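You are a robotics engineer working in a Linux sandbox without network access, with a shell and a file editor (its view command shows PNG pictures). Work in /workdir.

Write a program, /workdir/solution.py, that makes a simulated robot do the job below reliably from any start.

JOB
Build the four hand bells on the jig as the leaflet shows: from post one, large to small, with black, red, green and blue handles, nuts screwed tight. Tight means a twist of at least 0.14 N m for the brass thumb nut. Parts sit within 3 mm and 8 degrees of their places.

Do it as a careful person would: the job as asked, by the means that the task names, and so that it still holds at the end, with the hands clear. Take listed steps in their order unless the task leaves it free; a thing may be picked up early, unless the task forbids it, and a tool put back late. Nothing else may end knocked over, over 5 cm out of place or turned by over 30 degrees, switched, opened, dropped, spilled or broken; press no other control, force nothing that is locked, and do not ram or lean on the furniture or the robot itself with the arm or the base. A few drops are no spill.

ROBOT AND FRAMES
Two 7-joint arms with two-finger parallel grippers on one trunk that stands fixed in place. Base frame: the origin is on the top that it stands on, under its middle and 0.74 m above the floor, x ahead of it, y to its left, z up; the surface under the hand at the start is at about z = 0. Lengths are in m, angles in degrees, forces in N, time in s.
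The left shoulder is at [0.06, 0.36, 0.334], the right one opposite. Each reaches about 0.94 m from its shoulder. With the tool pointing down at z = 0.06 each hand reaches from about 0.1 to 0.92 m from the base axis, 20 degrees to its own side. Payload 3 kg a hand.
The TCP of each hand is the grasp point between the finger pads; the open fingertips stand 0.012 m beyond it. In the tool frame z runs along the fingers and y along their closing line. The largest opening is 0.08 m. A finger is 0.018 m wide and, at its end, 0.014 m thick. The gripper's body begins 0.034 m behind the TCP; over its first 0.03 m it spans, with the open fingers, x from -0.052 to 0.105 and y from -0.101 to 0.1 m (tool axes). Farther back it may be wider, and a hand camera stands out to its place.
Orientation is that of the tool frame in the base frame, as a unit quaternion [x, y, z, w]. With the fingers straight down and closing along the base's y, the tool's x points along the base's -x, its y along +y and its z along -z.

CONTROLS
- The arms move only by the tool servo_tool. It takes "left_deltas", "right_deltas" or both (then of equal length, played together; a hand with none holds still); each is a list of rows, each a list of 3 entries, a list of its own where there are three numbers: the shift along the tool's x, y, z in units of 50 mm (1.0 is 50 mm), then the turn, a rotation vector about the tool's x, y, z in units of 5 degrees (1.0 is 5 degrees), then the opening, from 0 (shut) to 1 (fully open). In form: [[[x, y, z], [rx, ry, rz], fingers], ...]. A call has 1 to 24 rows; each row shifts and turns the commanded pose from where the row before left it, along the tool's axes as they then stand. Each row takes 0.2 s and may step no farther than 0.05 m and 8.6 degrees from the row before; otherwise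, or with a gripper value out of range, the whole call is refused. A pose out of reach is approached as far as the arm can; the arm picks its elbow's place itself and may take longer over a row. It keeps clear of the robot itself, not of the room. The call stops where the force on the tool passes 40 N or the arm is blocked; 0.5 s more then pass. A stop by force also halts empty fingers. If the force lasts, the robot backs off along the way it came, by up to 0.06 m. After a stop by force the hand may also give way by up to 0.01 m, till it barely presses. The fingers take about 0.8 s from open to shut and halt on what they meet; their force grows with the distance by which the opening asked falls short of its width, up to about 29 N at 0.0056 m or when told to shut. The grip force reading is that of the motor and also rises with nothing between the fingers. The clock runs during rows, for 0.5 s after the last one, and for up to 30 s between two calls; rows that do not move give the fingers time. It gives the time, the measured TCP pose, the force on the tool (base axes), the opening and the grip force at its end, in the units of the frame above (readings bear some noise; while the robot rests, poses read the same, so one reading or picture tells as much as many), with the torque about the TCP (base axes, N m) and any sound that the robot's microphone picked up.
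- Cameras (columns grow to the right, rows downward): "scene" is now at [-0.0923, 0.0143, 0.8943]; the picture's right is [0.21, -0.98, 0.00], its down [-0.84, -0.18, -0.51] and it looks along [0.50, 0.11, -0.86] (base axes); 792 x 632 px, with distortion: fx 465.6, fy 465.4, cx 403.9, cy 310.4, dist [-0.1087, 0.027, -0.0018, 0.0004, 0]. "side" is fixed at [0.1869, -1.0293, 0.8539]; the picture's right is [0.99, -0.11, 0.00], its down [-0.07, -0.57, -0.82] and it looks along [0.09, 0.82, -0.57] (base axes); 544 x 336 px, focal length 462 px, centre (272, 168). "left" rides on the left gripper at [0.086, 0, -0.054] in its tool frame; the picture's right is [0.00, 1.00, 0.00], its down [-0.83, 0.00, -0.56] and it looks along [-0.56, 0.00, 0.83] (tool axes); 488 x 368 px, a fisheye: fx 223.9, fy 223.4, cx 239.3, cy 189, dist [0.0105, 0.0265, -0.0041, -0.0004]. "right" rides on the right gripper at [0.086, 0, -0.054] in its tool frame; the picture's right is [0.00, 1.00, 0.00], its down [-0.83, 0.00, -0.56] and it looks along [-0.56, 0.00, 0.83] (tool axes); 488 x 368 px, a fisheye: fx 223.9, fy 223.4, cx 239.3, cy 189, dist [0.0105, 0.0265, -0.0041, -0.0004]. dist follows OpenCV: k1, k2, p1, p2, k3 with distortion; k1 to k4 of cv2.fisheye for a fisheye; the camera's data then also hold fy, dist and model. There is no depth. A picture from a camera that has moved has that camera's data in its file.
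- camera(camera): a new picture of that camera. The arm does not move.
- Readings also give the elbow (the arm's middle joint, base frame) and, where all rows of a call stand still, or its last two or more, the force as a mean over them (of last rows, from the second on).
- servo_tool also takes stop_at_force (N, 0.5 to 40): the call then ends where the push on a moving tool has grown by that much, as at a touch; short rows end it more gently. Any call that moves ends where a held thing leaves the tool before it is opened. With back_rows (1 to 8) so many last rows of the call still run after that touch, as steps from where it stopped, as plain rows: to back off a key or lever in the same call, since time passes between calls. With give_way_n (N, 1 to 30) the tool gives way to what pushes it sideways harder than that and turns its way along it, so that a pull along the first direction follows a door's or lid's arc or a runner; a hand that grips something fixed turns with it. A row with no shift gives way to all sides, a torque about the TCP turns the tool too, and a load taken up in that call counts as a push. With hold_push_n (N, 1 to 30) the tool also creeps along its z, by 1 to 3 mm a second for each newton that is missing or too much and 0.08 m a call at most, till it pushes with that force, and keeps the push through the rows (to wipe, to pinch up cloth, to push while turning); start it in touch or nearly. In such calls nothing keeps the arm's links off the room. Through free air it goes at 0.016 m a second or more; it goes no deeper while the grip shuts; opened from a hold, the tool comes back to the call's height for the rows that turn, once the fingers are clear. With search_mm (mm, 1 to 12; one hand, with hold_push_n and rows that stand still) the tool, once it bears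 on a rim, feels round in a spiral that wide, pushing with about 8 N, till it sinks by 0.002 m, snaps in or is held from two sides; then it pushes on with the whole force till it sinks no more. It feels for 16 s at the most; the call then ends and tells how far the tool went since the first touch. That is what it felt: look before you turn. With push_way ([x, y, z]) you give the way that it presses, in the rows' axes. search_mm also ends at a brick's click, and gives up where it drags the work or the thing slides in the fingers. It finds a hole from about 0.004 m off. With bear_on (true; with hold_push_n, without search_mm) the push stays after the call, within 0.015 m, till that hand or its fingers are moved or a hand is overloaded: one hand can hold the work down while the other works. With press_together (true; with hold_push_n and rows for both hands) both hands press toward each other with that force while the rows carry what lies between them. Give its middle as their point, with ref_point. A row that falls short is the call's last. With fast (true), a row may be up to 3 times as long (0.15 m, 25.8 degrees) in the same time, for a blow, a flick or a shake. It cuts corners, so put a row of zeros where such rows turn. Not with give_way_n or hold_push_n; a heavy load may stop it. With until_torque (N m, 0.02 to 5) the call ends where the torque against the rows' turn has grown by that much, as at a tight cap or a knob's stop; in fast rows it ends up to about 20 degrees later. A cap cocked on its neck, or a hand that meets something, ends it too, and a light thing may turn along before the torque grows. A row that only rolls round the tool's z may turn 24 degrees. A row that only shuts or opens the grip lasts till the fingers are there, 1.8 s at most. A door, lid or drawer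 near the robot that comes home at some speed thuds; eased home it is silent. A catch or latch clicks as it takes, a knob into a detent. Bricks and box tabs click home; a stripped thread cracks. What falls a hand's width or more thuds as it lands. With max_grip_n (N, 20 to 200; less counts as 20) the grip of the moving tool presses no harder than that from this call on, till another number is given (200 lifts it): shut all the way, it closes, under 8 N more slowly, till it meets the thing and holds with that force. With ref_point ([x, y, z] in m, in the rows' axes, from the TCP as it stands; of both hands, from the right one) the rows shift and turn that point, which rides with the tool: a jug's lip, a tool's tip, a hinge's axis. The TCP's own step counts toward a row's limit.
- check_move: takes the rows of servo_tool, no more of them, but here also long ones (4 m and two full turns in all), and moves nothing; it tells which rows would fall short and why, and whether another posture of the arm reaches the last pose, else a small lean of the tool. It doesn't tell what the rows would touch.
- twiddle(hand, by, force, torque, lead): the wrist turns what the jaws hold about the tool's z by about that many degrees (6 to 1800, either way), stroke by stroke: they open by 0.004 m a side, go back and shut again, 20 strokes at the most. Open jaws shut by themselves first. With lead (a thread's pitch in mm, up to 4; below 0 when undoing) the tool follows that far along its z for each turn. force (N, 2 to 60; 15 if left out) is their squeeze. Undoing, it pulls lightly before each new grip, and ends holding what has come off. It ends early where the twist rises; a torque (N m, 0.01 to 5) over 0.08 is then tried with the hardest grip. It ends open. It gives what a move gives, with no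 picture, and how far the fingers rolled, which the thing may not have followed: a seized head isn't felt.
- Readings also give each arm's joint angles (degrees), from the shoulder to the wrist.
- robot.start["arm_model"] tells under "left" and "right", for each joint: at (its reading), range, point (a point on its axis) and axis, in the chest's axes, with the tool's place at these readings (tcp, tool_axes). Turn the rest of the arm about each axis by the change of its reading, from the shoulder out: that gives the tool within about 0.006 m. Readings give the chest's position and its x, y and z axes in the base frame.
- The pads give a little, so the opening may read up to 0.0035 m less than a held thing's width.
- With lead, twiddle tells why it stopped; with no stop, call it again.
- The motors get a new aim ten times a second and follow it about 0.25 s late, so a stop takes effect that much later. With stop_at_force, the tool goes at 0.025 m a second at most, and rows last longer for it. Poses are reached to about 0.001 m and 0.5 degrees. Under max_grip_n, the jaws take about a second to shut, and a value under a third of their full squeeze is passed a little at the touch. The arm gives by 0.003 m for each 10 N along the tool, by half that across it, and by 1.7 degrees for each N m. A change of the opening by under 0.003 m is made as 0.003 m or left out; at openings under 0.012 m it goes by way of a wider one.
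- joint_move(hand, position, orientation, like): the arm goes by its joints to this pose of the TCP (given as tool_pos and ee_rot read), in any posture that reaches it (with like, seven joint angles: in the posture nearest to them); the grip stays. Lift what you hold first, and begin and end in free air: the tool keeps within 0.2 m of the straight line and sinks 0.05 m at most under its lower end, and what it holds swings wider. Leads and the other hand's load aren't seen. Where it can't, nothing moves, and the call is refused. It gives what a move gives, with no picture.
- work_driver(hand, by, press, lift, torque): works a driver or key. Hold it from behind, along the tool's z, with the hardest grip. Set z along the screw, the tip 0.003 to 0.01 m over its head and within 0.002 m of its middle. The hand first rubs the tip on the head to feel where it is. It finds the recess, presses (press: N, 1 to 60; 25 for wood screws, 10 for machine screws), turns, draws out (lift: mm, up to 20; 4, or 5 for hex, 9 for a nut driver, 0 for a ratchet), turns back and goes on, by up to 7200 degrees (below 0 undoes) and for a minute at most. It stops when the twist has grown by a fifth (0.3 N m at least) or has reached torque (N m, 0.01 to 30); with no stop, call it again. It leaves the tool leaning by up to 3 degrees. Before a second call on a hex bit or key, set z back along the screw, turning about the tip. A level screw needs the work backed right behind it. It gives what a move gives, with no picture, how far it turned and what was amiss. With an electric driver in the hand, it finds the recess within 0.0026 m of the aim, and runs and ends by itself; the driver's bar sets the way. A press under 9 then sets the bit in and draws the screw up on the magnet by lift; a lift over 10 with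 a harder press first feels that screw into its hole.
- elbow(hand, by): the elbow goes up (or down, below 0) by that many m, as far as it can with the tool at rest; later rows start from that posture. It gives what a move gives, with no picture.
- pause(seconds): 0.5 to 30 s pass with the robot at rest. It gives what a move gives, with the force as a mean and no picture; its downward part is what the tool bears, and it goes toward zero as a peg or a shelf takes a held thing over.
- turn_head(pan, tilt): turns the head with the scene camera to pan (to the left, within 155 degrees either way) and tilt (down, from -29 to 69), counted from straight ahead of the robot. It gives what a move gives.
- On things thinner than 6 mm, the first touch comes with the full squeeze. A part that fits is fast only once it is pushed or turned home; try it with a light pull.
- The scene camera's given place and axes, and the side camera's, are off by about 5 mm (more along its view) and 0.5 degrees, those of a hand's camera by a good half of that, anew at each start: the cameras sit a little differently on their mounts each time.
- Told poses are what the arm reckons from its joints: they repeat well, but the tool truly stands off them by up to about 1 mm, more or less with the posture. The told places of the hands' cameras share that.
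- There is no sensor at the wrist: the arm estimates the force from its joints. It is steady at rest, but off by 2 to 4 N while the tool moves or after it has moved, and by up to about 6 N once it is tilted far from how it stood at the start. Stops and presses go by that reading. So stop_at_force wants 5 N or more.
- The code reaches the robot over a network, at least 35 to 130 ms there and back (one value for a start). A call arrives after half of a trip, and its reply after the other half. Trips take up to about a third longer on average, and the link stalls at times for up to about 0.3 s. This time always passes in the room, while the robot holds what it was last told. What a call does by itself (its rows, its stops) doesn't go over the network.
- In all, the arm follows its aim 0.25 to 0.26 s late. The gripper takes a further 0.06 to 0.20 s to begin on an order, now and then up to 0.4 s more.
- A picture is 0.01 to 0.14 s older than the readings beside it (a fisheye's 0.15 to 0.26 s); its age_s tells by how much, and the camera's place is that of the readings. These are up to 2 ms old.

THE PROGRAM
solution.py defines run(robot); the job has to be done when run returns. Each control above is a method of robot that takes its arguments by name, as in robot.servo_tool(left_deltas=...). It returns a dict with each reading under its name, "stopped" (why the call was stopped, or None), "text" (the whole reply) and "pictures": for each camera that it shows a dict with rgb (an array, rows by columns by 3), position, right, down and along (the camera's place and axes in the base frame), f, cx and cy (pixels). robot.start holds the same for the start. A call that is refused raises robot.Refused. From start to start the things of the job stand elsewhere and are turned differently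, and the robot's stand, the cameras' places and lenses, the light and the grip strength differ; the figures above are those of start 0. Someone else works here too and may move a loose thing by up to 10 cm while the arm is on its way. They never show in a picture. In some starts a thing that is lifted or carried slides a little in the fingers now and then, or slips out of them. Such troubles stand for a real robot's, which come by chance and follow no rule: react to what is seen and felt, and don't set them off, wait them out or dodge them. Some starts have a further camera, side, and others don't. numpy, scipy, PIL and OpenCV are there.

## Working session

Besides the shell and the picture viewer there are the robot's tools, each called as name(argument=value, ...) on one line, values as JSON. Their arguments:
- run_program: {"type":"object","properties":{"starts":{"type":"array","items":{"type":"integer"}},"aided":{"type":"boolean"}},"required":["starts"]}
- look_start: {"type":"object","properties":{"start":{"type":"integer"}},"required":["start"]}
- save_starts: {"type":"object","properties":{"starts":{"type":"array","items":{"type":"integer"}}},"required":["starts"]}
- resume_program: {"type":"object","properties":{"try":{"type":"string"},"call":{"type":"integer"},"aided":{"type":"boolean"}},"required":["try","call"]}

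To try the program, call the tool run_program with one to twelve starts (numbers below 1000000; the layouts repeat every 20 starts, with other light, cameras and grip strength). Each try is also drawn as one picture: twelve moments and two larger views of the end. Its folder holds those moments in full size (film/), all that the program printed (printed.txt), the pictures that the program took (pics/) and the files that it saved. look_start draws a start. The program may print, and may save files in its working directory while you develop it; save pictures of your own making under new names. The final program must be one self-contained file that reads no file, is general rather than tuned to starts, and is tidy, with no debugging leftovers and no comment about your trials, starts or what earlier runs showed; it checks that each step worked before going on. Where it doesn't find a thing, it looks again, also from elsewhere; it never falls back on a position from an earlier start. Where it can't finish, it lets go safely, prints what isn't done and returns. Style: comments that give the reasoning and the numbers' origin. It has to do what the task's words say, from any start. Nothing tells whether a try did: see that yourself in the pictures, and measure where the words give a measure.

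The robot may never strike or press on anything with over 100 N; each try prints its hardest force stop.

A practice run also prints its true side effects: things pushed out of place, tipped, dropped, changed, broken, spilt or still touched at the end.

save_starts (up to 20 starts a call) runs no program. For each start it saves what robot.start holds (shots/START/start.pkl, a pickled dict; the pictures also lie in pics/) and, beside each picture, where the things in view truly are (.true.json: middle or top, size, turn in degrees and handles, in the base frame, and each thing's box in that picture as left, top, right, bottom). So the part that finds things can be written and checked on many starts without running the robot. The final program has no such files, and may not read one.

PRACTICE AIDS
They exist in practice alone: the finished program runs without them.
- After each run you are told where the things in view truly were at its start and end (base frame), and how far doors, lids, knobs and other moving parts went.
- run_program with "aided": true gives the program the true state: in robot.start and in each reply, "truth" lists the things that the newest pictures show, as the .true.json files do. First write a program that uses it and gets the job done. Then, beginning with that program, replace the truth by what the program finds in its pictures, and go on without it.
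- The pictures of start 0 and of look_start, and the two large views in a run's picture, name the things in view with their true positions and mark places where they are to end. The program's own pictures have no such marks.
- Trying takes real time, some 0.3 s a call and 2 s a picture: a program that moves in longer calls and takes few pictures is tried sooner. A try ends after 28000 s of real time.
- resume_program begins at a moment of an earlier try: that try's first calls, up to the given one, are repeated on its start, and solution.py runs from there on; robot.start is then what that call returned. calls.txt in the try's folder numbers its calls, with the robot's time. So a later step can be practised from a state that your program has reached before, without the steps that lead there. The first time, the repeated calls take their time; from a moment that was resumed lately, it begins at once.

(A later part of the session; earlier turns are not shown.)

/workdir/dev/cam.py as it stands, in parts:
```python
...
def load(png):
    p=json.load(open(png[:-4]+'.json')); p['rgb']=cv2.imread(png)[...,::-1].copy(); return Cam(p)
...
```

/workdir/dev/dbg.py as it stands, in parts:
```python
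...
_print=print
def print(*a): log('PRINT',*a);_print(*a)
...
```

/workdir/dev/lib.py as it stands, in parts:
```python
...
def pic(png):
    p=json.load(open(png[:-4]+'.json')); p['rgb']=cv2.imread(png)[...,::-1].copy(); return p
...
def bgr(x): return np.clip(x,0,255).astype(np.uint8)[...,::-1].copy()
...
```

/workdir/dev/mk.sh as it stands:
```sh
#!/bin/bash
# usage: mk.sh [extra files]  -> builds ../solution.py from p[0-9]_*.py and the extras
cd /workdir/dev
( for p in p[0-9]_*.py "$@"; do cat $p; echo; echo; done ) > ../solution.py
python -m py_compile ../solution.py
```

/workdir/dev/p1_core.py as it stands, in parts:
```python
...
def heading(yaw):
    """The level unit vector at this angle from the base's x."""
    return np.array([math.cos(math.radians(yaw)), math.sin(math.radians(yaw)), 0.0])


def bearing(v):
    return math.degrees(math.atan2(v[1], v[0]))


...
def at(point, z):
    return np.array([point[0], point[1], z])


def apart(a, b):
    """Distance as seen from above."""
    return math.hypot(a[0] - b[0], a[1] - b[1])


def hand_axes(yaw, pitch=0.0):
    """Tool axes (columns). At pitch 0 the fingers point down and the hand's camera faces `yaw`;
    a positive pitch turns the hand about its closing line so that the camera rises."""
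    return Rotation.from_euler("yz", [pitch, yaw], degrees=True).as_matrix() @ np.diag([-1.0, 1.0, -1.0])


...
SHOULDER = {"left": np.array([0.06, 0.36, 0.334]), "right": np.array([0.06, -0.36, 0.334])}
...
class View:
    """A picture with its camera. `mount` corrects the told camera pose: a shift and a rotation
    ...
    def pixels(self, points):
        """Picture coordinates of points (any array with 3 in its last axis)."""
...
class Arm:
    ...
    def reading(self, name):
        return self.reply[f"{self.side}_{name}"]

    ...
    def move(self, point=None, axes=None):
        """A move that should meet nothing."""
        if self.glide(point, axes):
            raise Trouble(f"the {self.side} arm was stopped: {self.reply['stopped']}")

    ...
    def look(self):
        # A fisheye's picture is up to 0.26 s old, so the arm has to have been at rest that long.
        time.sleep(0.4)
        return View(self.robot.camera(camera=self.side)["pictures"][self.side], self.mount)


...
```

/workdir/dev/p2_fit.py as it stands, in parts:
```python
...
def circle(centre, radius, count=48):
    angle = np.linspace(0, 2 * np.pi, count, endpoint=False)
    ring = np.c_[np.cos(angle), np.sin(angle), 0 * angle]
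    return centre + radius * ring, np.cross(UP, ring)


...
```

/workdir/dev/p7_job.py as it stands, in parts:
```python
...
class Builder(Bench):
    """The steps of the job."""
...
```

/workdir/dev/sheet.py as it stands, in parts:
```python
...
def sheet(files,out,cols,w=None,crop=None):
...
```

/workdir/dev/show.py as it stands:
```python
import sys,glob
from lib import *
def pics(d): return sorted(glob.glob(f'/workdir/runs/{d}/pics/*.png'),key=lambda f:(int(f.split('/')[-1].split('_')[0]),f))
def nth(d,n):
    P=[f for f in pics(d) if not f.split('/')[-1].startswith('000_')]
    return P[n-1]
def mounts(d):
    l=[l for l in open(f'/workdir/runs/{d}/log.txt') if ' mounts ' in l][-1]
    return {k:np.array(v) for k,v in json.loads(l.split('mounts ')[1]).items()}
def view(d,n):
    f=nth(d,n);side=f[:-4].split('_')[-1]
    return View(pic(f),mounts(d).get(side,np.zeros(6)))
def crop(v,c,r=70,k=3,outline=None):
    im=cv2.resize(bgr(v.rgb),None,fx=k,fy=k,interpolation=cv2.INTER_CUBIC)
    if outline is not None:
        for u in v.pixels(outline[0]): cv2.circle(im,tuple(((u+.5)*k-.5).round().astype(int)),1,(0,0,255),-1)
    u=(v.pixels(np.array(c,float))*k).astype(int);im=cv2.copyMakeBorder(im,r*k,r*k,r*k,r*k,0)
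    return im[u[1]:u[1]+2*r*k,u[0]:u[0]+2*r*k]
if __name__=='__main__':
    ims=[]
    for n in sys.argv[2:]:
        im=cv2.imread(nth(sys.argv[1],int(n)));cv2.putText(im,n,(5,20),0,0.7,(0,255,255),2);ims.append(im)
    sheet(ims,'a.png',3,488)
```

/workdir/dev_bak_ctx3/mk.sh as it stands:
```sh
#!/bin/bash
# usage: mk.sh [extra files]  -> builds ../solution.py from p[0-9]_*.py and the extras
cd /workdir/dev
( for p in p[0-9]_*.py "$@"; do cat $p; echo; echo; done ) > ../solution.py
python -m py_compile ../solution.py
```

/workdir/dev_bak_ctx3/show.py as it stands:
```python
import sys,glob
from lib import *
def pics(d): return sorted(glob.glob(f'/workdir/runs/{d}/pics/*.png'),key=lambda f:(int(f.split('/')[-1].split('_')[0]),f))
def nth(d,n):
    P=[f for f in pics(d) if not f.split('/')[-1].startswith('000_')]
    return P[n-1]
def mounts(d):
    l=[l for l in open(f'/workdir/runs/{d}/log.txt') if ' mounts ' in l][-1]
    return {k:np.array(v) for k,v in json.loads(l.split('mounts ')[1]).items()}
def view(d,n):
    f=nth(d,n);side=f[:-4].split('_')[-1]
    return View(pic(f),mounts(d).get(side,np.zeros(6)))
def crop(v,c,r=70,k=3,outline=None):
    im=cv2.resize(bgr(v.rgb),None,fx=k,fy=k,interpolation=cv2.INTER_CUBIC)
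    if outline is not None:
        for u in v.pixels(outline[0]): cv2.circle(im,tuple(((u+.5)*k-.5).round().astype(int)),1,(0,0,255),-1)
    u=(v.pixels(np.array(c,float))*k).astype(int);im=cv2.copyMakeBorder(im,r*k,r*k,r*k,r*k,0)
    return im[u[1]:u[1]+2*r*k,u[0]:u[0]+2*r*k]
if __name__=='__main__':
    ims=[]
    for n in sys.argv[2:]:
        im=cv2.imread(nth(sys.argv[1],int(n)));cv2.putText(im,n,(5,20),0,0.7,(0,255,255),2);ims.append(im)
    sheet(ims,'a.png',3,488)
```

View /workdir/dev/a.png

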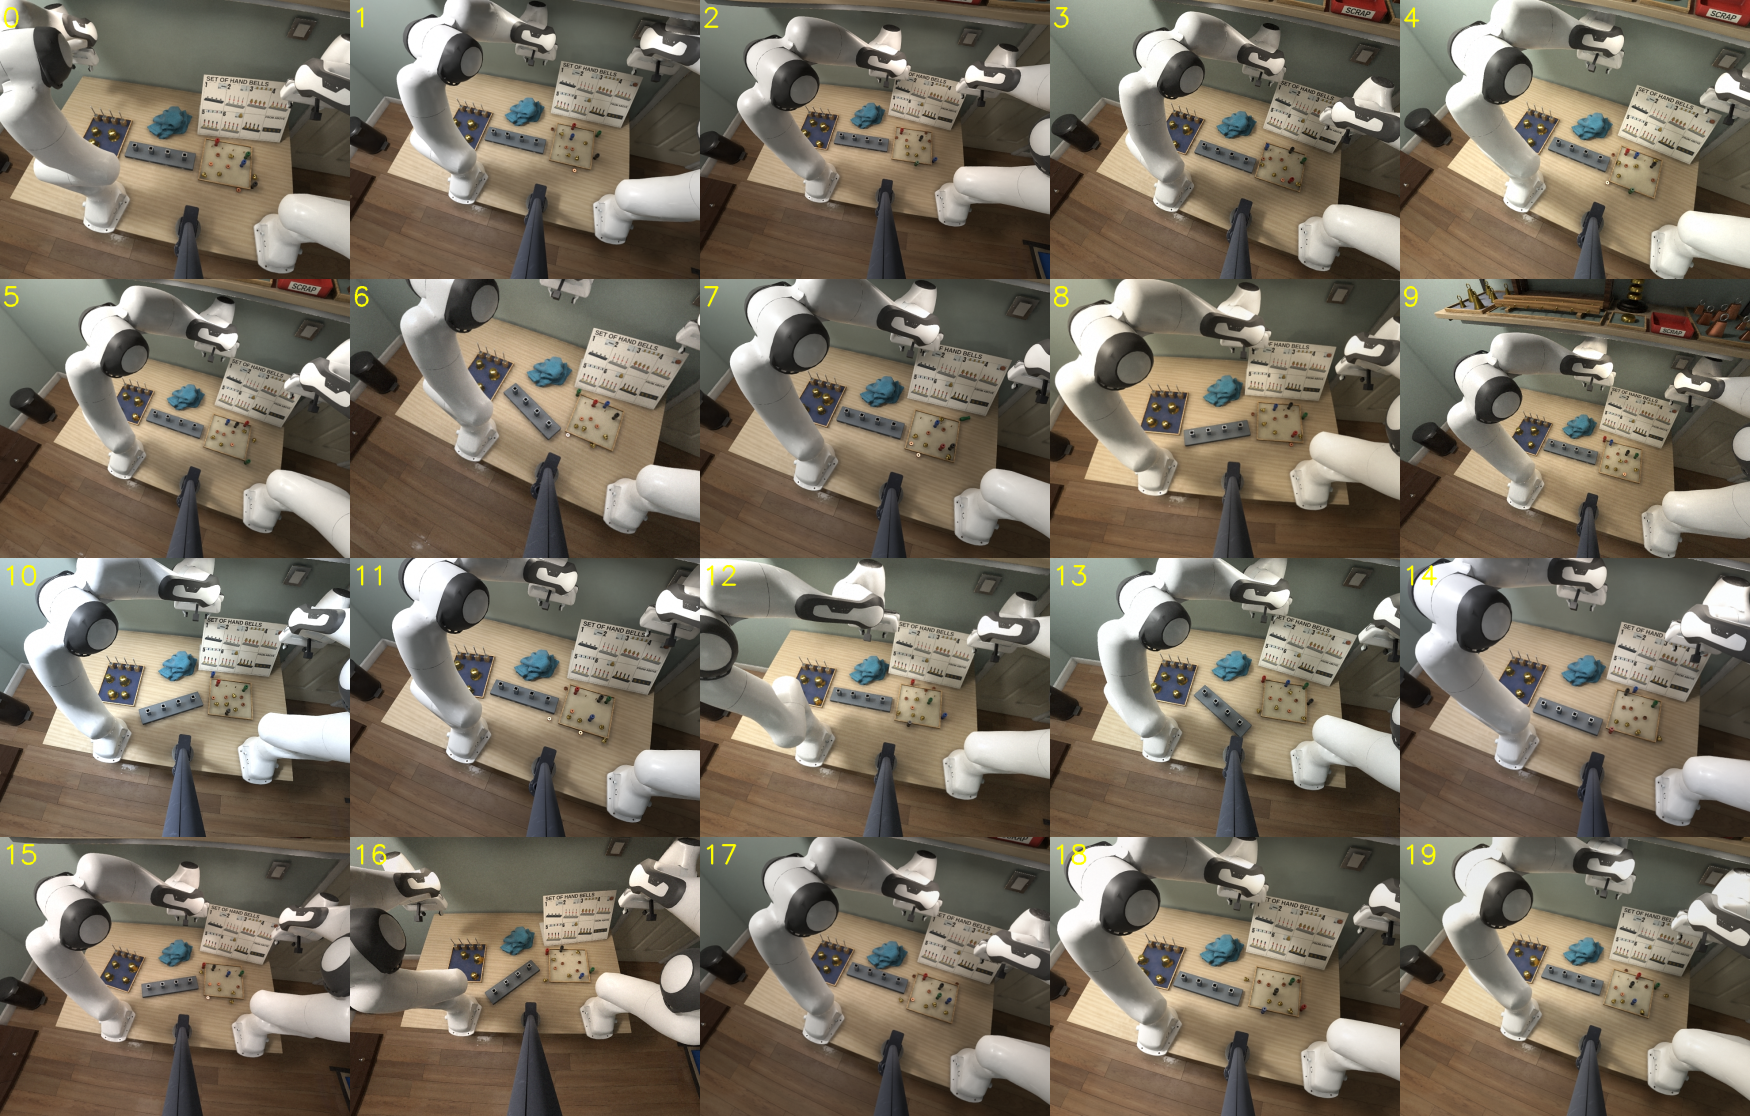

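```bash
cd /workdir/dev; cat > x.py <<'E'
def run(robot):
    b=Builder(robot);L,R=b.arms['left'],b.arms['right']
    for a,y in ((R,-0.3),(L,0.3)):
        a.move(at(a.point,0.27)); a.move(np.array([0.44,y,0.27]))
        a.move(np.array([0.44,y,0.27]),hand_axes(0,-40));a.look()
        a.move(np.array([0.44,y,0.27]),hand_axes(0,0));a.move(np.array([0.38,y*1.9,0.27]),hand_axes(0,0))
    for pan in (0,-40,40):
        robot.turn_head(pan=pan,tilt=30);time.sleep(0.3);r=robot.camera(camera='scene')
    _print([ (k,v) for k,v in robot.pause(seconds=0.5).items() if 'press' in k])
E
./mk.sh dbg.py x.py
```

```text
(no output)
```

run_program(starts=[0,16])

```text
start 0: the program ran to its end; ended at 25 s after 19 calls; force stops 0; side effects: none; picture: runs/017_start0/film.png
truly, at the start (base frame, m): hand bell jig middle [0.295, 0.19, 0.035], turned -90.0 degrees; clapper rod middle [0.43, 0.57, 0.078], turned -90.0 degrees; bell cup middle [0.35, 0.447, 0.031], turned 90.0 degrees; copper ferrule middle [0.301, -0.051, 0.011], turned -50.0 degrees; black bell handle middle [0.232, -0.25, 0.026], turned 118.0 degrees; clapper rod middle [0.43, 0.52, 0.078], turned -90.0 degrees; bell cup middle [0.28, 0.526, 0.029], turned 17.0 degrees; copper ferrule middle [0.355, -0.078, 0.011], turned -146.0 degrees; red bell handle middle [0.41, -0.063, 0.032], turned -92.0 degrees; clapper rod middle [0.43, 0.47, 0.078], turned -90.0 degrees; bell cup middle [0.35, 0.543, 0.027], turned 90.0 degrees; copper ferrule middle [0.305, -0.131, 0.011], turned -7.0 degrees; green bell handle middle [0.369, -0.211, 0.032], turned 7.0 degrees; clapper rod middle [0.43, 0.42, 0.078], turned -90.0 degrees; bell cup middle [0.235, 0.421, 0.025], turned 58.0 degrees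; copper ferrule middle [0.204, -0.189, 0.005], turned -171.0 degrees
truly, at the end (base frame, m): hand bell jig middle [0.295, 0.19, 0.035], turned -90.0 degrees; clapper rod middle [0.43, 0.57, 0.078], turned -90.0 degrees; bell cup middle [0.35, 0.447, 0.031], turned 90.0 degrees; copper ferrule middle [0.301, -0.051, 0.011], turned -50.0 degrees; black bell handle middle [0.232, -0.25, 0.026], turned 118.0 degrees; clapper rod middle [0.43, 0.52, 0.078], turned -90.0 degrees; bell cup middle [0.28, 0.526, 0.029], turned 17.0 degrees; copper ferrule middle [0.355, -0.078, 0.011], turned -146.0 degrees; red bell handle middle [0.41, -0.063, 0.032], turned -92.0 degrees; clapper rod middle [0.43, 0.47, 0.078], turned -90.0 degrees; bell cup middle [0.35, 0.543, 0.027], turned 90.0 degrees; copper ferrule middle [0.305, -0.131, 0.011], turned -7.0 degrees; green bell handle middle [0.369, -0.211, 0.032], turned 7.0 degrees; clapper rod middle [0.43, 0.42, 0.078], turned -90.0 degrees; bell cup middle [0.235, 0.421, 0.025], turned 58.0 degrees; copper ferrule middle [0.204, -0.189, 0.005], turned -171.0 degrees
[]

start 16: the program ran to its end; ended at 26 s after 19 calls; force stops 0; side effects: none; picture: runs/017_start16/film.png
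truly, at the start (base frame, m): hand bell jig middle [0.214, 0.103, 0.035], turned 130.0 degrees; clapper rod middle [0.43, 0.47, 0.078], turned -90.0 degrees; bell cup middle [0.35, 0.32, 0.031], turned -109.0 degrees; copper ferrule middle [0.301, -0.14, 0.011], turned 127.0 degrees; black bell handle middle [0.421, -0.181, 0.032], turned -24.0 degrees; clapper rod middle [0.43, 0.42, 0.078], turned -90.0 degrees; bell cup middle [0.238, 0.463, 0.029], turned -95.0 degrees; copper ferrule middle [0.333, -0.185, 0.011], turned -70.0 degrees; red bell handle middle [0.402, -0.093, 0.026], turned 120.0 degrees; clapper rod middle [0.43, 0.37, 0.078], turned -90.0 degrees; bell cup middle [0.375, 0.41, 0.027], turned 19.0 degrees; copper ferrule middle [0.287, -0.27, 0.011], turned 151.0 degrees; green bell handle middle [0.284, -0.35, 0.026], turned -131.0 degrees; clapper rod middle [0.43, 0.32, 0.078], turned -90.0 degrees; bell cup middle [0.241, 0.327, 0.025], turned 135.0 degrees; copper ferrule middle [0.342, -0.288, 0.011], turned 123.0 degrees
truly, at the end (base frame, m): hand bell jig middle [0.214, 0.103, 0.035], turned 130.0 degrees; clapper rod middle [0.43, 0.47, 0.078], turned -90.0 degrees; bell cup middle [0.35, 0.32, 0.031], turned -109.0 degrees; copper ferrule middle [0.301, -0.14, 0.011], turned 127.0 degrees; black bell handle middle [0.421, -0.181, 0.032], turned -24.0 degrees; clapper rod middle [0.43, 0.42, 0.078], turned -90.0 degrees; bell cup middle [0.238, 0.463, 0.029], turned -95.0 degrees; copper ferrule middle [0.333, -0.185, 0.011], turned -70.0 degrees; red bell handle middle [0.402, -0.093, 0.026], turned 120.0 degrees; clapper rod middle [0.43, 0.37, 0.078], turned -90.0 degrees; bell cup middle [0.375, 0.41, 0.027], turned 19.0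 degrees; copper ferrule middle [0.287, -0.27, 0.011], turned 151.0 degrees; green bell handle middle [0.284, -0.35, 0.026], turned -131.0 degrees; clapper rod middle [0.43, 0.32, 0.078], turned -90.0 degrees; bell cup middle [0.241, 0.327, 0.025], turned 135.0 degrees; copper ferrule middle [0.342, -0.288, 0.011], turned 123.0 degrees
[]
```

```bash
cd /workdir/dev; python - <<'E'
from show import *
ims=[]
for d in ('017_start0','017_start16'):
    for n in (1,2,3):
        v=View(pic(nth(d,n)));im=bgr(v.rgb)
        for x,z,c in ((0.74,0.0,(0,255,0)),(0.58,0.66,(0,0,255))):
            for u in v.pixels(np.array([[x,y,z] for y in np.arange(-.6,1,.02)])): cv2.circle(im,tuple(u.round().astype(int)),1,c,-1)
        ims.append(im)
sheet(ims,'a.png',3,600)
E
```

```text
(no output)
```

View /workdir/dev/a.png

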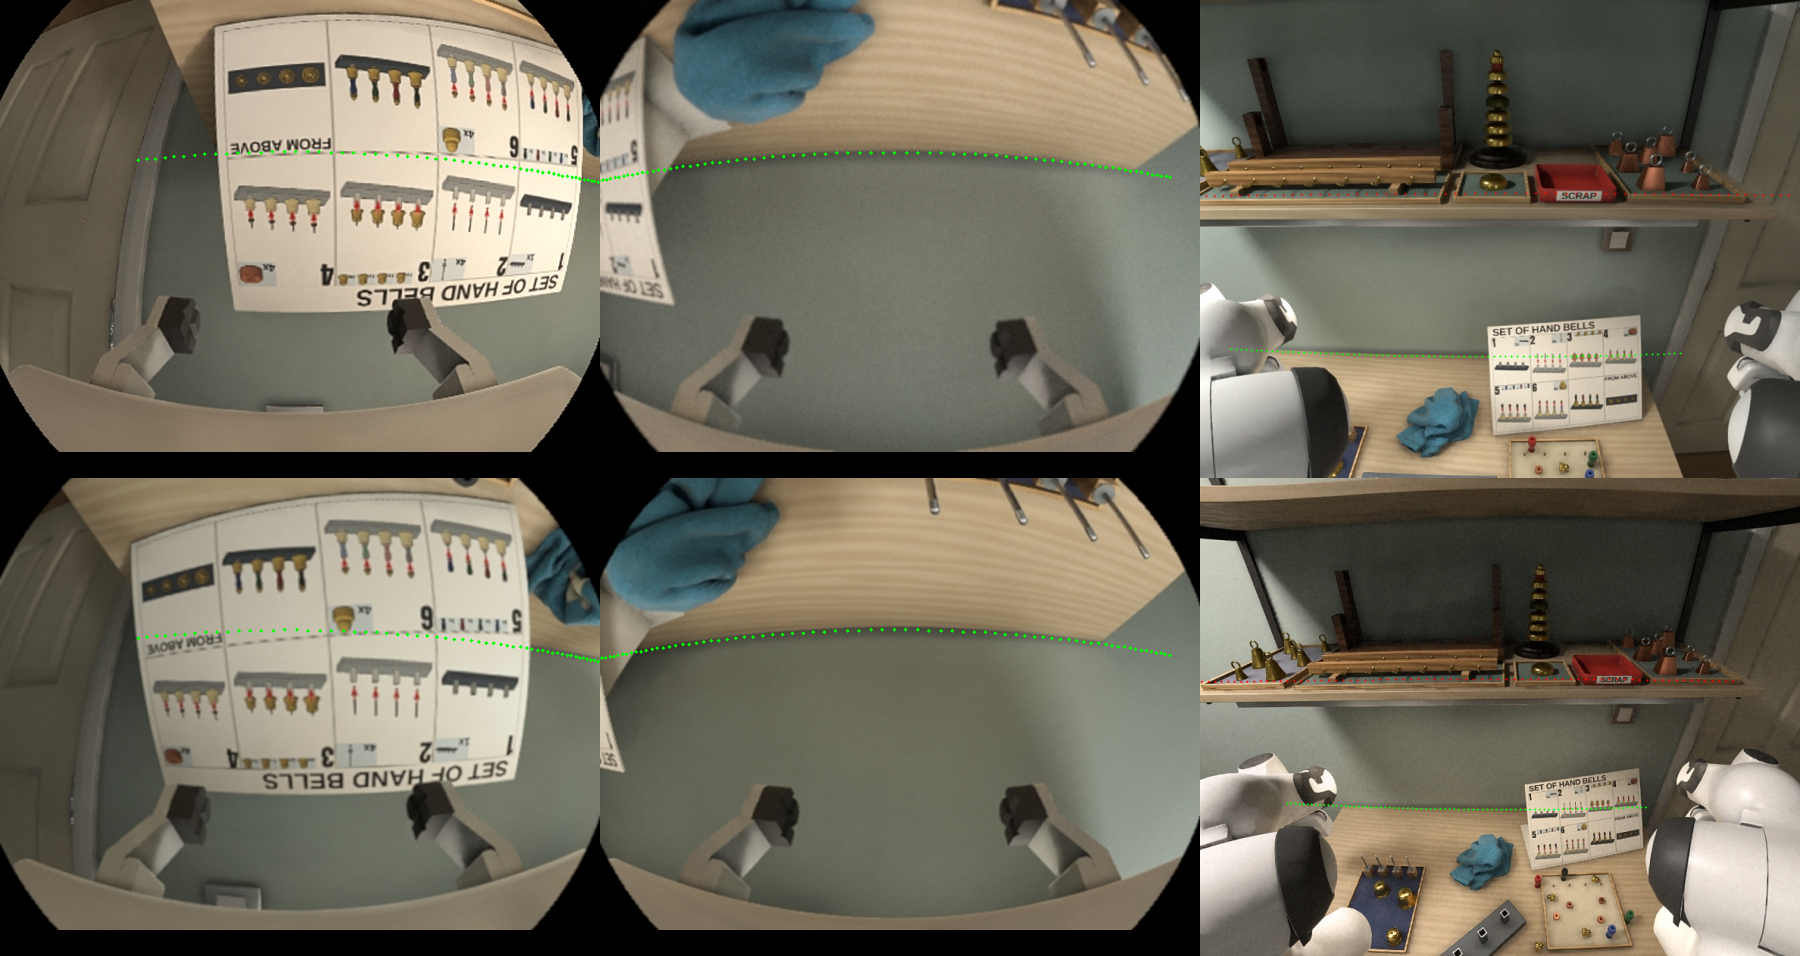

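```bash
cd /workdir/dev; python - <<'E'
from show import *
v=View(pic(nth('017_start0',3)));print(v.eye)
k=792/600
for name,row in (('top',208),('bottom',219),('lamp',226)):
    out=[]
    for x in (0.46,0.5,0.54,0.58,0.62):
        z=np.arange(.4,.9,.001);u=v.pixels(np.c_[0*z+x,0*z,z]);out.append((x,round(z[abs(u[:,1]-row*k).argmin()],3)))
    print(name,out)
R=Rotation.from_quat([-0.702,0.705,0.098,-0.005]).as_matrix();p=np.array([0.5179,-0.1666,0.3855])
print(R,[p-d*R[:,2] for d in (0.207,0.29)])
# right end of the shelf, from two head poses
v2=View(pic('/workdir/runs/016_start0/pics/066_scene.png'));print(v2.eye)
for n in (4,5): print(View(pic(nth('017_start0',n))).eye)
ims=[cv2.imread(nth('017_start0',n)) for n in (4,5)]
sheet(ims,'a.png',2,792)
E
```

```text
[-0.07 -0.    0.94]
top [(0.46, np.float64(0.686)), (0.5, np.float64(0.666)), (0.54, np.float64(0.647)), (0.58, np.float64(0.628)), (0.62, np.float64(0.609))]
bottom [(0.46, np.float64(0.665)), (0.5, np.float64(0.644)), (0.54, np.float64(0.624)), (0.58, np.float64(0.603)), (0.62, np.float64(0.582))]
lamp [(0.46, np.float64(0.652)), (0.5, np.float64(0.63)), (0.54, np.float64(0.608)), (0.58, np.float64(0.587)), (0.62, np.float64(0.565))]
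[[-0.01 -0.99 -0.14]
 [-0.99 -0.01  0.13]
 [-0.13  0.15 -0.98]] [array([ 0.55, -0.19,  0.59]), array([ 0.56, -0.2 ,  0.67])]
[-0.11 -0.08  0.93]
[-0.09 -0.06  0.94]
[-0.09  0.06  0.94]
```

View /workdir/dev/a.png

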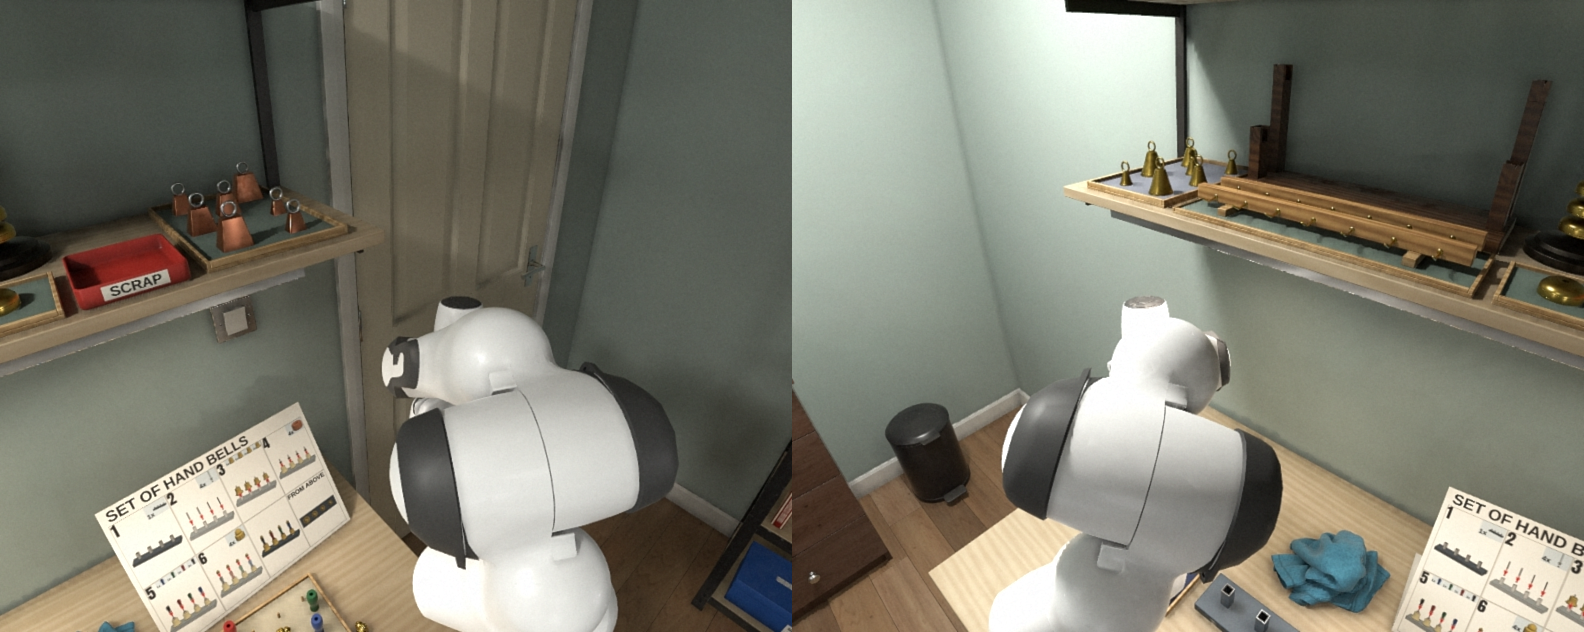

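```bash
cd /workdir/dev; python - <<'E'
from show import *
import pickle
for s in range(20):
    T=json.load(open(f'/workdir/shots/{s}/pics/000_scene.true.json'))
    T=T if isinstance(T,list) else T.get('things',T)
    j=[t for t in T if 'jig' in t['name']][0]
    if s==0: print(j)
    c=np.array(j['middle']);yaw=[v for k,v in j.items() if 'turn' in k or 'yaw' in k][0]
    P=[c+(i-1.5)*.078*heading(yaw) for i in (0,3)]
    P.sort(key=lambda p:-p[1])
    st=pickle.load(open(f'/workdir/shots/{s}/start.pkl','rb'))
    print(s,P[0][:2]*1e3,P[1][:2]*1e3,'Lsh %.0f az %.0f'%(apart(P[0],SHOULDER['left'])*1e3,bearing(P[0]-SHOULDER['left'])),'pole %.0f'%(min(apart(p,[0,0]) for p in P)*1e3),np.round(st['left_tool_pos'],2),np.round(st['right_tool_pos'],2))
print(st['arm_model']['left'] if 0 else {k:(v if k!='joints' else v[0]) for k,v in st['arm_model']['left'].items()}, st['chest position'])
E
cat > x.py <<'E'
def run(robot):
    b=Builder(robot);R=b.arms['right']
    for by in (60,60,200):
        q0=R.reading('joint angles')
        R.reply=robot.twiddle(hand='right',by=by,lead=0.8,torque=0.2)
        _print(by,q0,R.reading('joint angles'),R.reply['strokes'],R.reply['fingers rolled'],R.reply['t'],R.reached,R.reading('finger_gap'))
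    for pan in (-125,125,-155,155):
        robot.turn_head(pan=pan,tilt=45);time.sleep(0.3);r=robot.camera(camera='scene')
E
./mk.sh dbg.py x.py; sed -n 1076,1081p ../runs/015_start0/calls.txt
```

```text
{'name': 'hand bell jig', 'centre': [0.295, 0.19, 0.035], 'size': [0.33, 0.084, 0.07], 'yaw': -90.0, 'tilt': 0, 'foot_top_z': [0.0, 0.07], 'box': [282, 319, 443, 387]}
1076 1477.0 s servo_tool
1077 1477.4 s camera
1078 1478.2 s servo_tool
1079 1481.6 s servo_tool
1080 1540.5 s twiddle
1081 1600.1 s twiddleTraceback (most recent call last):
  File "<stdin>", line 8, in <module>
KeyError: 'middle'
```

resume_program(try="015_start0", call=1079, aided=true)

```text
start 0: the program ran to its end; ended at 1561 s after 11 calls; force stops 0; side effects: none; picture: runs/018_start0/film.png
truly, at the start (base frame, m): hand bell jig middle [0.295, 0.19, 0.035], turned -90.0 degrees; clapper rod middle [0.43, 0.57, 0.078], turned -90.0 degrees; bell cup middle [0.35, 0.447, 0.031], turned 90.0 degrees; copper ferrule middle [0.301, -0.051, 0.011], turned -50.0 degrees; black bell handle middle [0.232, -0.25, 0.026], turned 118.0 degrees; clapper rod middle [0.43, 0.52, 0.078], turned -90.0 degrees; bell cup middle [0.28, 0.526, 0.029], turned 17.0 degrees; copper ferrule middle [0.355, -0.078, 0.011], turned -146.0 degrees; red bell handle middle [0.41, -0.063, 0.032], turned -92.0 degrees; clapper rod middle [0.43, 0.47, 0.078], turned -90.0 degrees; bell cup middle [0.35, 0.543, 0.027], turned 90.0 degrees; copper ferrule middle [0.305, -0.131, 0.011], turned -7.0 degrees; green bell handle middle [0.369, -0.211, 0.032], turned 7.0 degrees; clapper rod middle [0.43, 0.42, 0.078], turned -90.0 degrees; bell cup middle [0.235, 0.421, 0.025], turned 58.0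 degrees; copper ferrule middle [0.204, -0.189, 0.005], turned -171.0 degrees
truly, at the end (base frame, m): hand bell jig middle [0.295, 0.19, 0.035], turned -90.0 degrees; clapper rod middle [0.295, 0.073, 0.102], turned -90.0 degrees; bell cup middle [0.295, 0.307, 0.051], turned 176.0 degrees; copper ferrule middle [0.201, 0.264, 0.009], turned -151.0 degrees; black bell handle middle [0.295, 0.306, 0.111], turned 57.0 degrees; clapper rod middle [0.295, 0.152, 0.102], turned -90.0 degrees; bell cup middle [0.296, 0.229, 0.053], turned -78.0 degrees; copper ferrule middle [0.295, 0.306, 0.08], turned 142.0 degrees; red bell handle middle [0.295, 0.228, 0.111], turned 70.0 degrees; clapper rod middle [0.295, 0.229, 0.102], turned -5.0 degrees; bell cup middle [0.296, 0.151, 0.055], turned 45.0 degrees; copper ferrule middle [0.296, 0.229, 0.08], turned 48.0 degrees; green bell handle middle [0.296, 0.152, 0.101], turned 139.0 degrees; clapper rod middle [0.295, 0.307, 0.102], turned 1.0 degrees; bell cup middle [0.295, 0.073, 0.057], turned -5.0 degrees; copper ferrule middle [0.204, -0.189, 0.005], turned -171.0 degrees
60 [70.5, 27.6, -2.5, 107.9, 1.7, 44.6, 67.0] [69.0, 27.4, -0.9, 108.2, 0.6, 44.5, 67.0] 2 60.0 1515.3 [0.2948 0.229  0.153 ] 0.0104
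60 [69.0, 27.4, -0.9, 108.2, 0.6, 44.5, 67.0] [67.4, 27.3, 0.8, 108.3, -0.1, 44.4, 66.5] 2 60.0 1528.2 [0.2952 0.2289 0.1531] 0.0104
200 [67.4, 27.3, 0.8, 108.3, -0.1, 44.4, 66.5] [65.6, 27.4, 2.7, 108.1, -1.6, 44.6, 87.3] 2 200.0 1544.4 [0.2961 0.2289 0.1534] 0.0089
```

```bash
cd /workdir/dev; python - <<'E'
from show import *
import pickle
for s in range(20):
    T=json.load(open(f'/workdir/shots/{s}/pics/000_scene.true.json'))
    T=T if isinstance(T,list) else T.get('things',T)
    j=[t for t in T if 'jig' in t['name']][0]
    c=np.array(j['centre']);yaw=j['yaw']
    P=[c+(i-1.5)*.078*heading(yaw) for i in (0,3)]
    P.sort(key=lambda p:-p[1])
    st=pickle.load(open(f'/workdir/shots/{s}/start.pkl','rb'))
    print(s,(P[0][:2]*1e3).round(),(P[1][:2]*1e3).round(),'Lsh %.0f az %.0f'%(apart(P[0],SHOULDER['left'])*1e3,bearing(P[0]-SHOULDER['left'])),'pole %.0f'%(min(apart(p,[0,0]) for p in P)*1e3),np.round(st['left_tool_pos'],2),np.round(st['right_tool_pos'],2))
m=st['arm_model']['left'];print(type(m),{k:(v if k!='joints' else v[:2]) for k,v in m.items()}, st['chest position'])
ims=[cv2.imread(f) for f in sorted(glob.glob('/workdir/runs/018_start0/pics/*.png'))[-4:]]
sheet(ims,'a.png',2,640)
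E
```

```text
0 [295. 307.] [295.  73.] Lsh 241 az -13 pole 304 [0.54 0.61 0.27] [ 0.45 -0.33  0.32]
1 [295. 307.] [295.  73.] Lsh 241 az -13 pole 304 [0.65 0.17 0.25] [ 0.59 -0.34  0.35]
2 [295. 307.] [295.  73.] Lsh 241 az -13 pole 304 [0.56 0.07 0.27] [ 0.51 -0.36  0.28]
3 [275. 297.] [271.  63.] Lsh 224 az -16 pole 278 [0.62 0.11 0.26] [ 0.45 -0.29  0.26]
4 [295. 307.] [295.  73.] Lsh 241 az -13 pole 304 [0.59 0.22 0.34] [ 0.56 -0.34  0.32]
5 [295. 307.] [295.  73.] Lsh 241 az -13 pole 304 [0.59 0.09 0.29] [ 0.44 -0.34  0.34]
6 [295. 291.] [199.  77.] Lsh 245 az -16 pole 214 [0.63 0.22 0.35] [ 0.58 -0.33  0.34]
7 [295. 307.] [295.  73.] Lsh 241 az -13 pole 304 [0.55 0.07 0.28] [ 0.46 -0.39  0.32]
8 [203. 209.] [263. -17.] Lsh 208 az -47 pole 264 [ 0.53 -0.    0.28] [ 0.43 -0.49  0.27]
9 [295. 307.] [295.  73.] Lsh 241 az -13 pole 304 [0.54 0.13 0.34] [ 0.58 -0.34  0.31]
10 [174. 194.] [276. -16.] Lsh 201 az -56 pole 261 [0.58 0.02 0.31] [ 0.49 -0.46  0.27]
11 [295. 307.] [295.  73.] Lsh 241 az -13 pole 304 [0.63 0.18 0.29] [ 0.56 -0.28  0.33]
12 [295. 307.] [295.  73.] Lsh 241 az -13 pole 304 [0.46 0.15 0.33] [ 0.52 -0.35  0.28]
13 [277. 194.] [149.  -2.] Lsh 273 az -37 pole 149 [ 0.59 -0.03  0.3 ] [ 0.45 -0.49  0.35]
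14 [223. 302.] [211.  68.] Lsh 173 az -20 pole 222 [0.59 0.24 0.33] [ 0.49 -0.21  0.33]
15 [216. 209.] [280. -15.] Lsh 217 az -44 pole 281 [0.54 0.03 0.27] [ 0.46 -0.49  0.25]
16 [139. 193.] [289.  13.] Lsh 185 az -65 pole 237 [0.46 0.5  0.3 ] [ 0.43 -0.46  0.35]
17 [331. 310.] [331.  76.] Lsh 276 az -10 pole 340 [0.56 0.09 0.29] [ 0.43 -0.29  0.26]
18 [270. 318.] [250.  84.] Lsh 214 az -11 pole 264 [0.57 0.12 0.28] [ 0.49 -0.41  0.33]
19 [295. 307.] [295.  73.] Lsh 241 az -13 pole 304 [0.6  0.12 0.35] [ 0.45 -0.26  0.35]
<class 'dict'> {'at': [16.9, 6.27, 7.44, 108.1, -0.88, 65.67, 24.69], 'range': [[-164.0, 164.0], [-99.0, 99.0], [-164.0, 164.0], [6.0, 174.0], [-164.0, 164.0], [-33.0, 179.0], [-209.0, 119.0]], 'point': [[0.06, 0.36, 0.0], [0.06, 0.36, 0.0], [0.093, 0.35, 0.3141], [0.1677, 0.3161, 0.3052], [0.5171, 0.1571, 0.2223], [0.5171, 0.1571, 0.2223], [0.5971, 0.1203, 0.1153]], 'axis': [[0.0, 0.0, -1.0], [0.2907, 0.9568, 0.0], [-0.1045, 0.0317, -0.994], [0.4114, 0.9113, -0.0142], [-0.8282, 0.3803, 0.4117], [0.4172, 0.9088, -0.0001], [-0.0002, 0.0002, 1.0]], 'slides': [False, False, False, False, False, False, False], 'tcp': [0.5972, 0.1203, 0.0153], 'tool_axes': [[-1.0, -0.0005, -0.0002], [-0.0005, 1.0, -0.0002], [0.0002, -0.0002, -1.0]]} [0.0001, 0.0, 0.3341]
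```

View /workdir/dev/a.png

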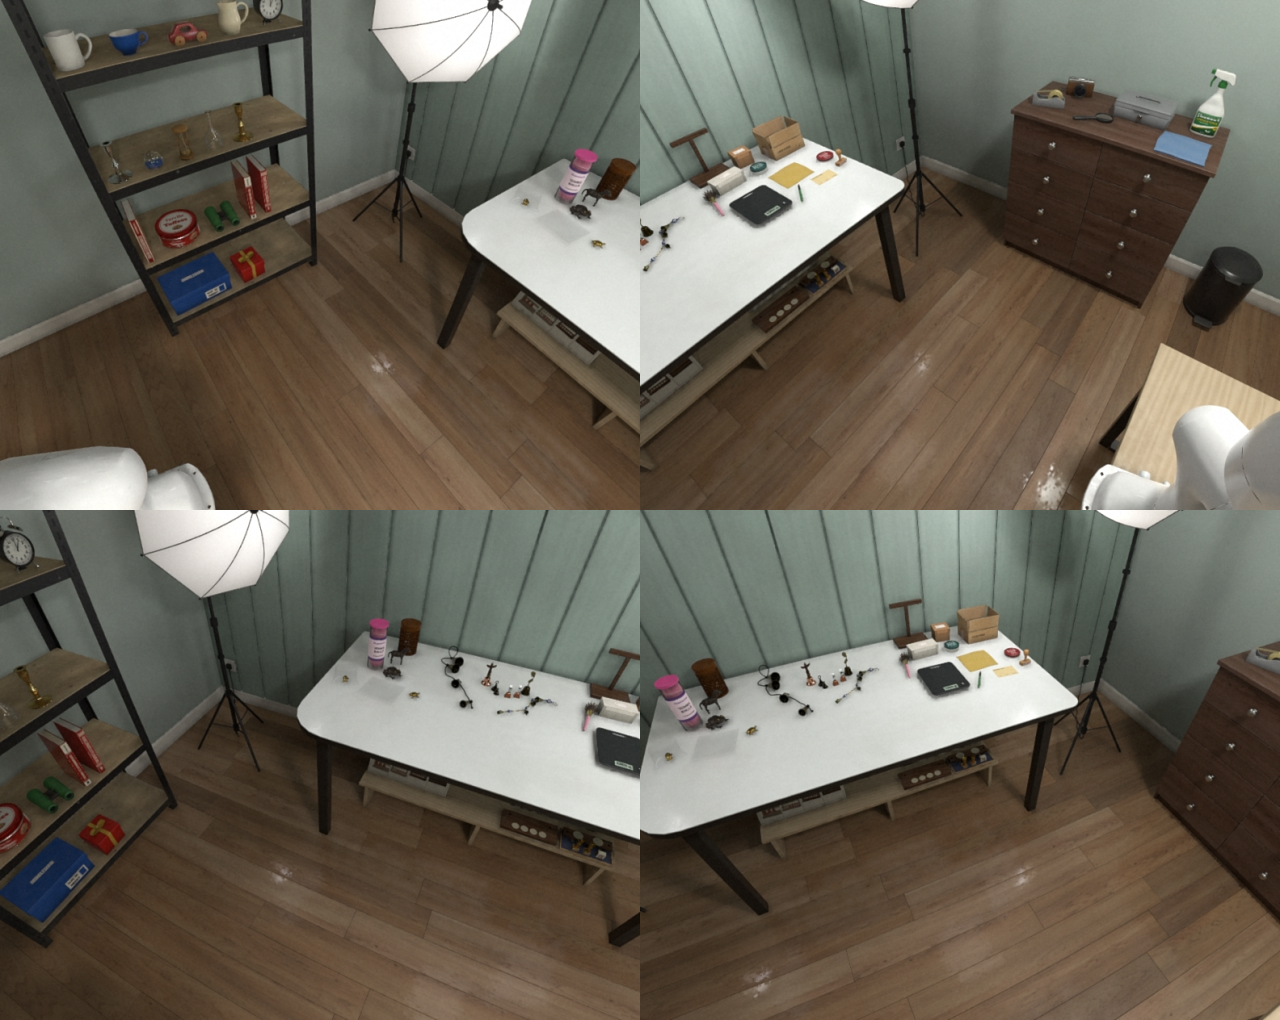

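```bash
cd /workdir/dev; python - <<'E'
from show import *
v=View(pic('/workdir/runs/016_start0/pics/067_right.png'));w=View(pic('/workdir/runs/016_start0/pics/068_side.png'));s=View(pic('/workdir/start0/pics/000_scene.png'))
ims=[]
for V,c,r,k in ((v,(0,0,0.05),90,3),(w,(0,0,0.1),90,3),(s,(0,0,0),135,2)):
    pts=np.vstack([[[0,0,z] for z in np.arange(0,.6,.02)],[[x,0,0] for x in np.arange(-.1,.16,.05)],[[-.1,0,z] for z in np.arange(0,.6,.05)]])
    ims.append(crop(V,c,r,k,(pts,pts)))
sheet(ims,'a.png',3,540)
E
```

```text
(no output)
```

View /workdir/dev/a.png

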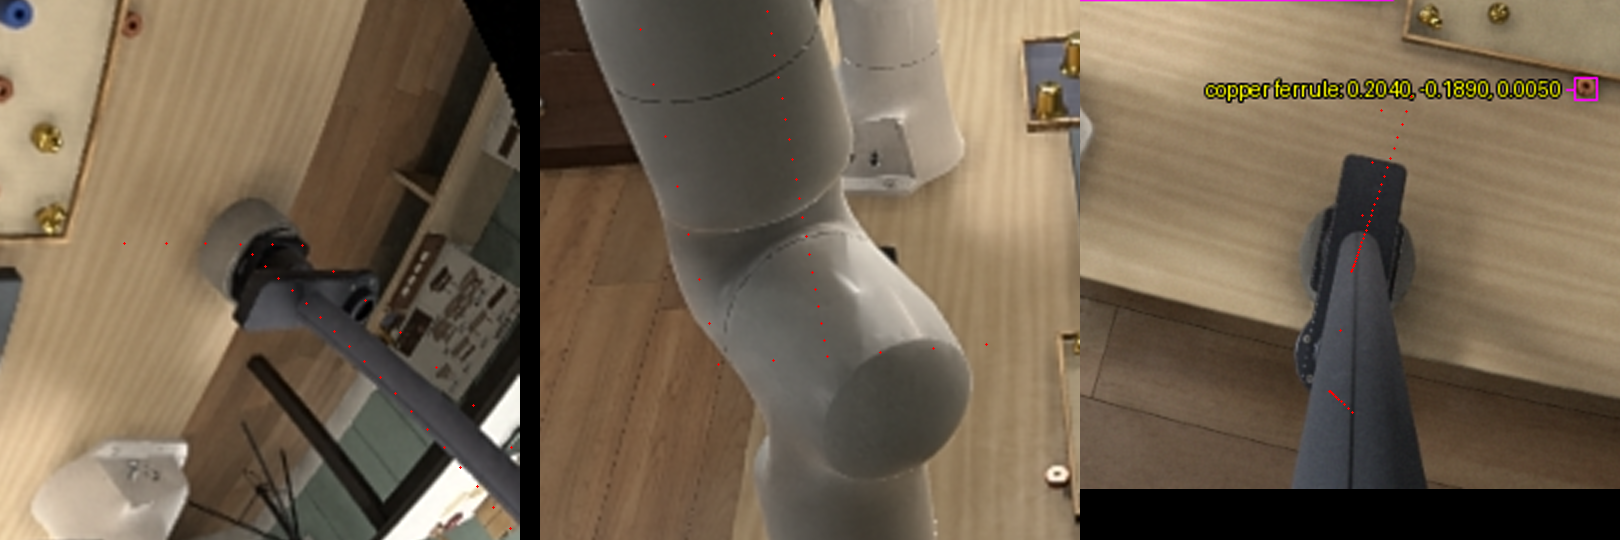

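```bash
cd /workdir/dev; python - <<'E'
from show import *
v=View(pic('/workdir/runs/016_start0/pics/067_right.png'));w=View(pic('/workdir/runs/016_start0/pics/068_side.png'));s=View(pic('/workdir/start0/pics/000_scene.png'))
def px(V,c,r,k,u): return ((V.pixels(np.array(c,float))*k).astype(int)-r*k+np.array(u))/k
a=px(s,(0,0,0),135,2,(1345-1080,157));b=px(w,(0,0,.1),90,3,(893-540,248));c=px(v,(0,0,.05),90,3,(243,328))
for name,obs in (('side',[(s,a),(w,b)]),('hand',[(s,a),(v,c)])):
    r=least_squares(lambda p:np.concatenate([V.pixels(p)-u for V,u in obs]),[.05,0,.15]);print(name,r.x*1e3,r.fun)
E
```

```text
side [ 75.68  23.35 103.33] [ 0.03  0.62  0.98 -0.39]
hand [ 76.3   22.98 103.68] [ 0.32  0.26 -0.41  0.5 ]
```

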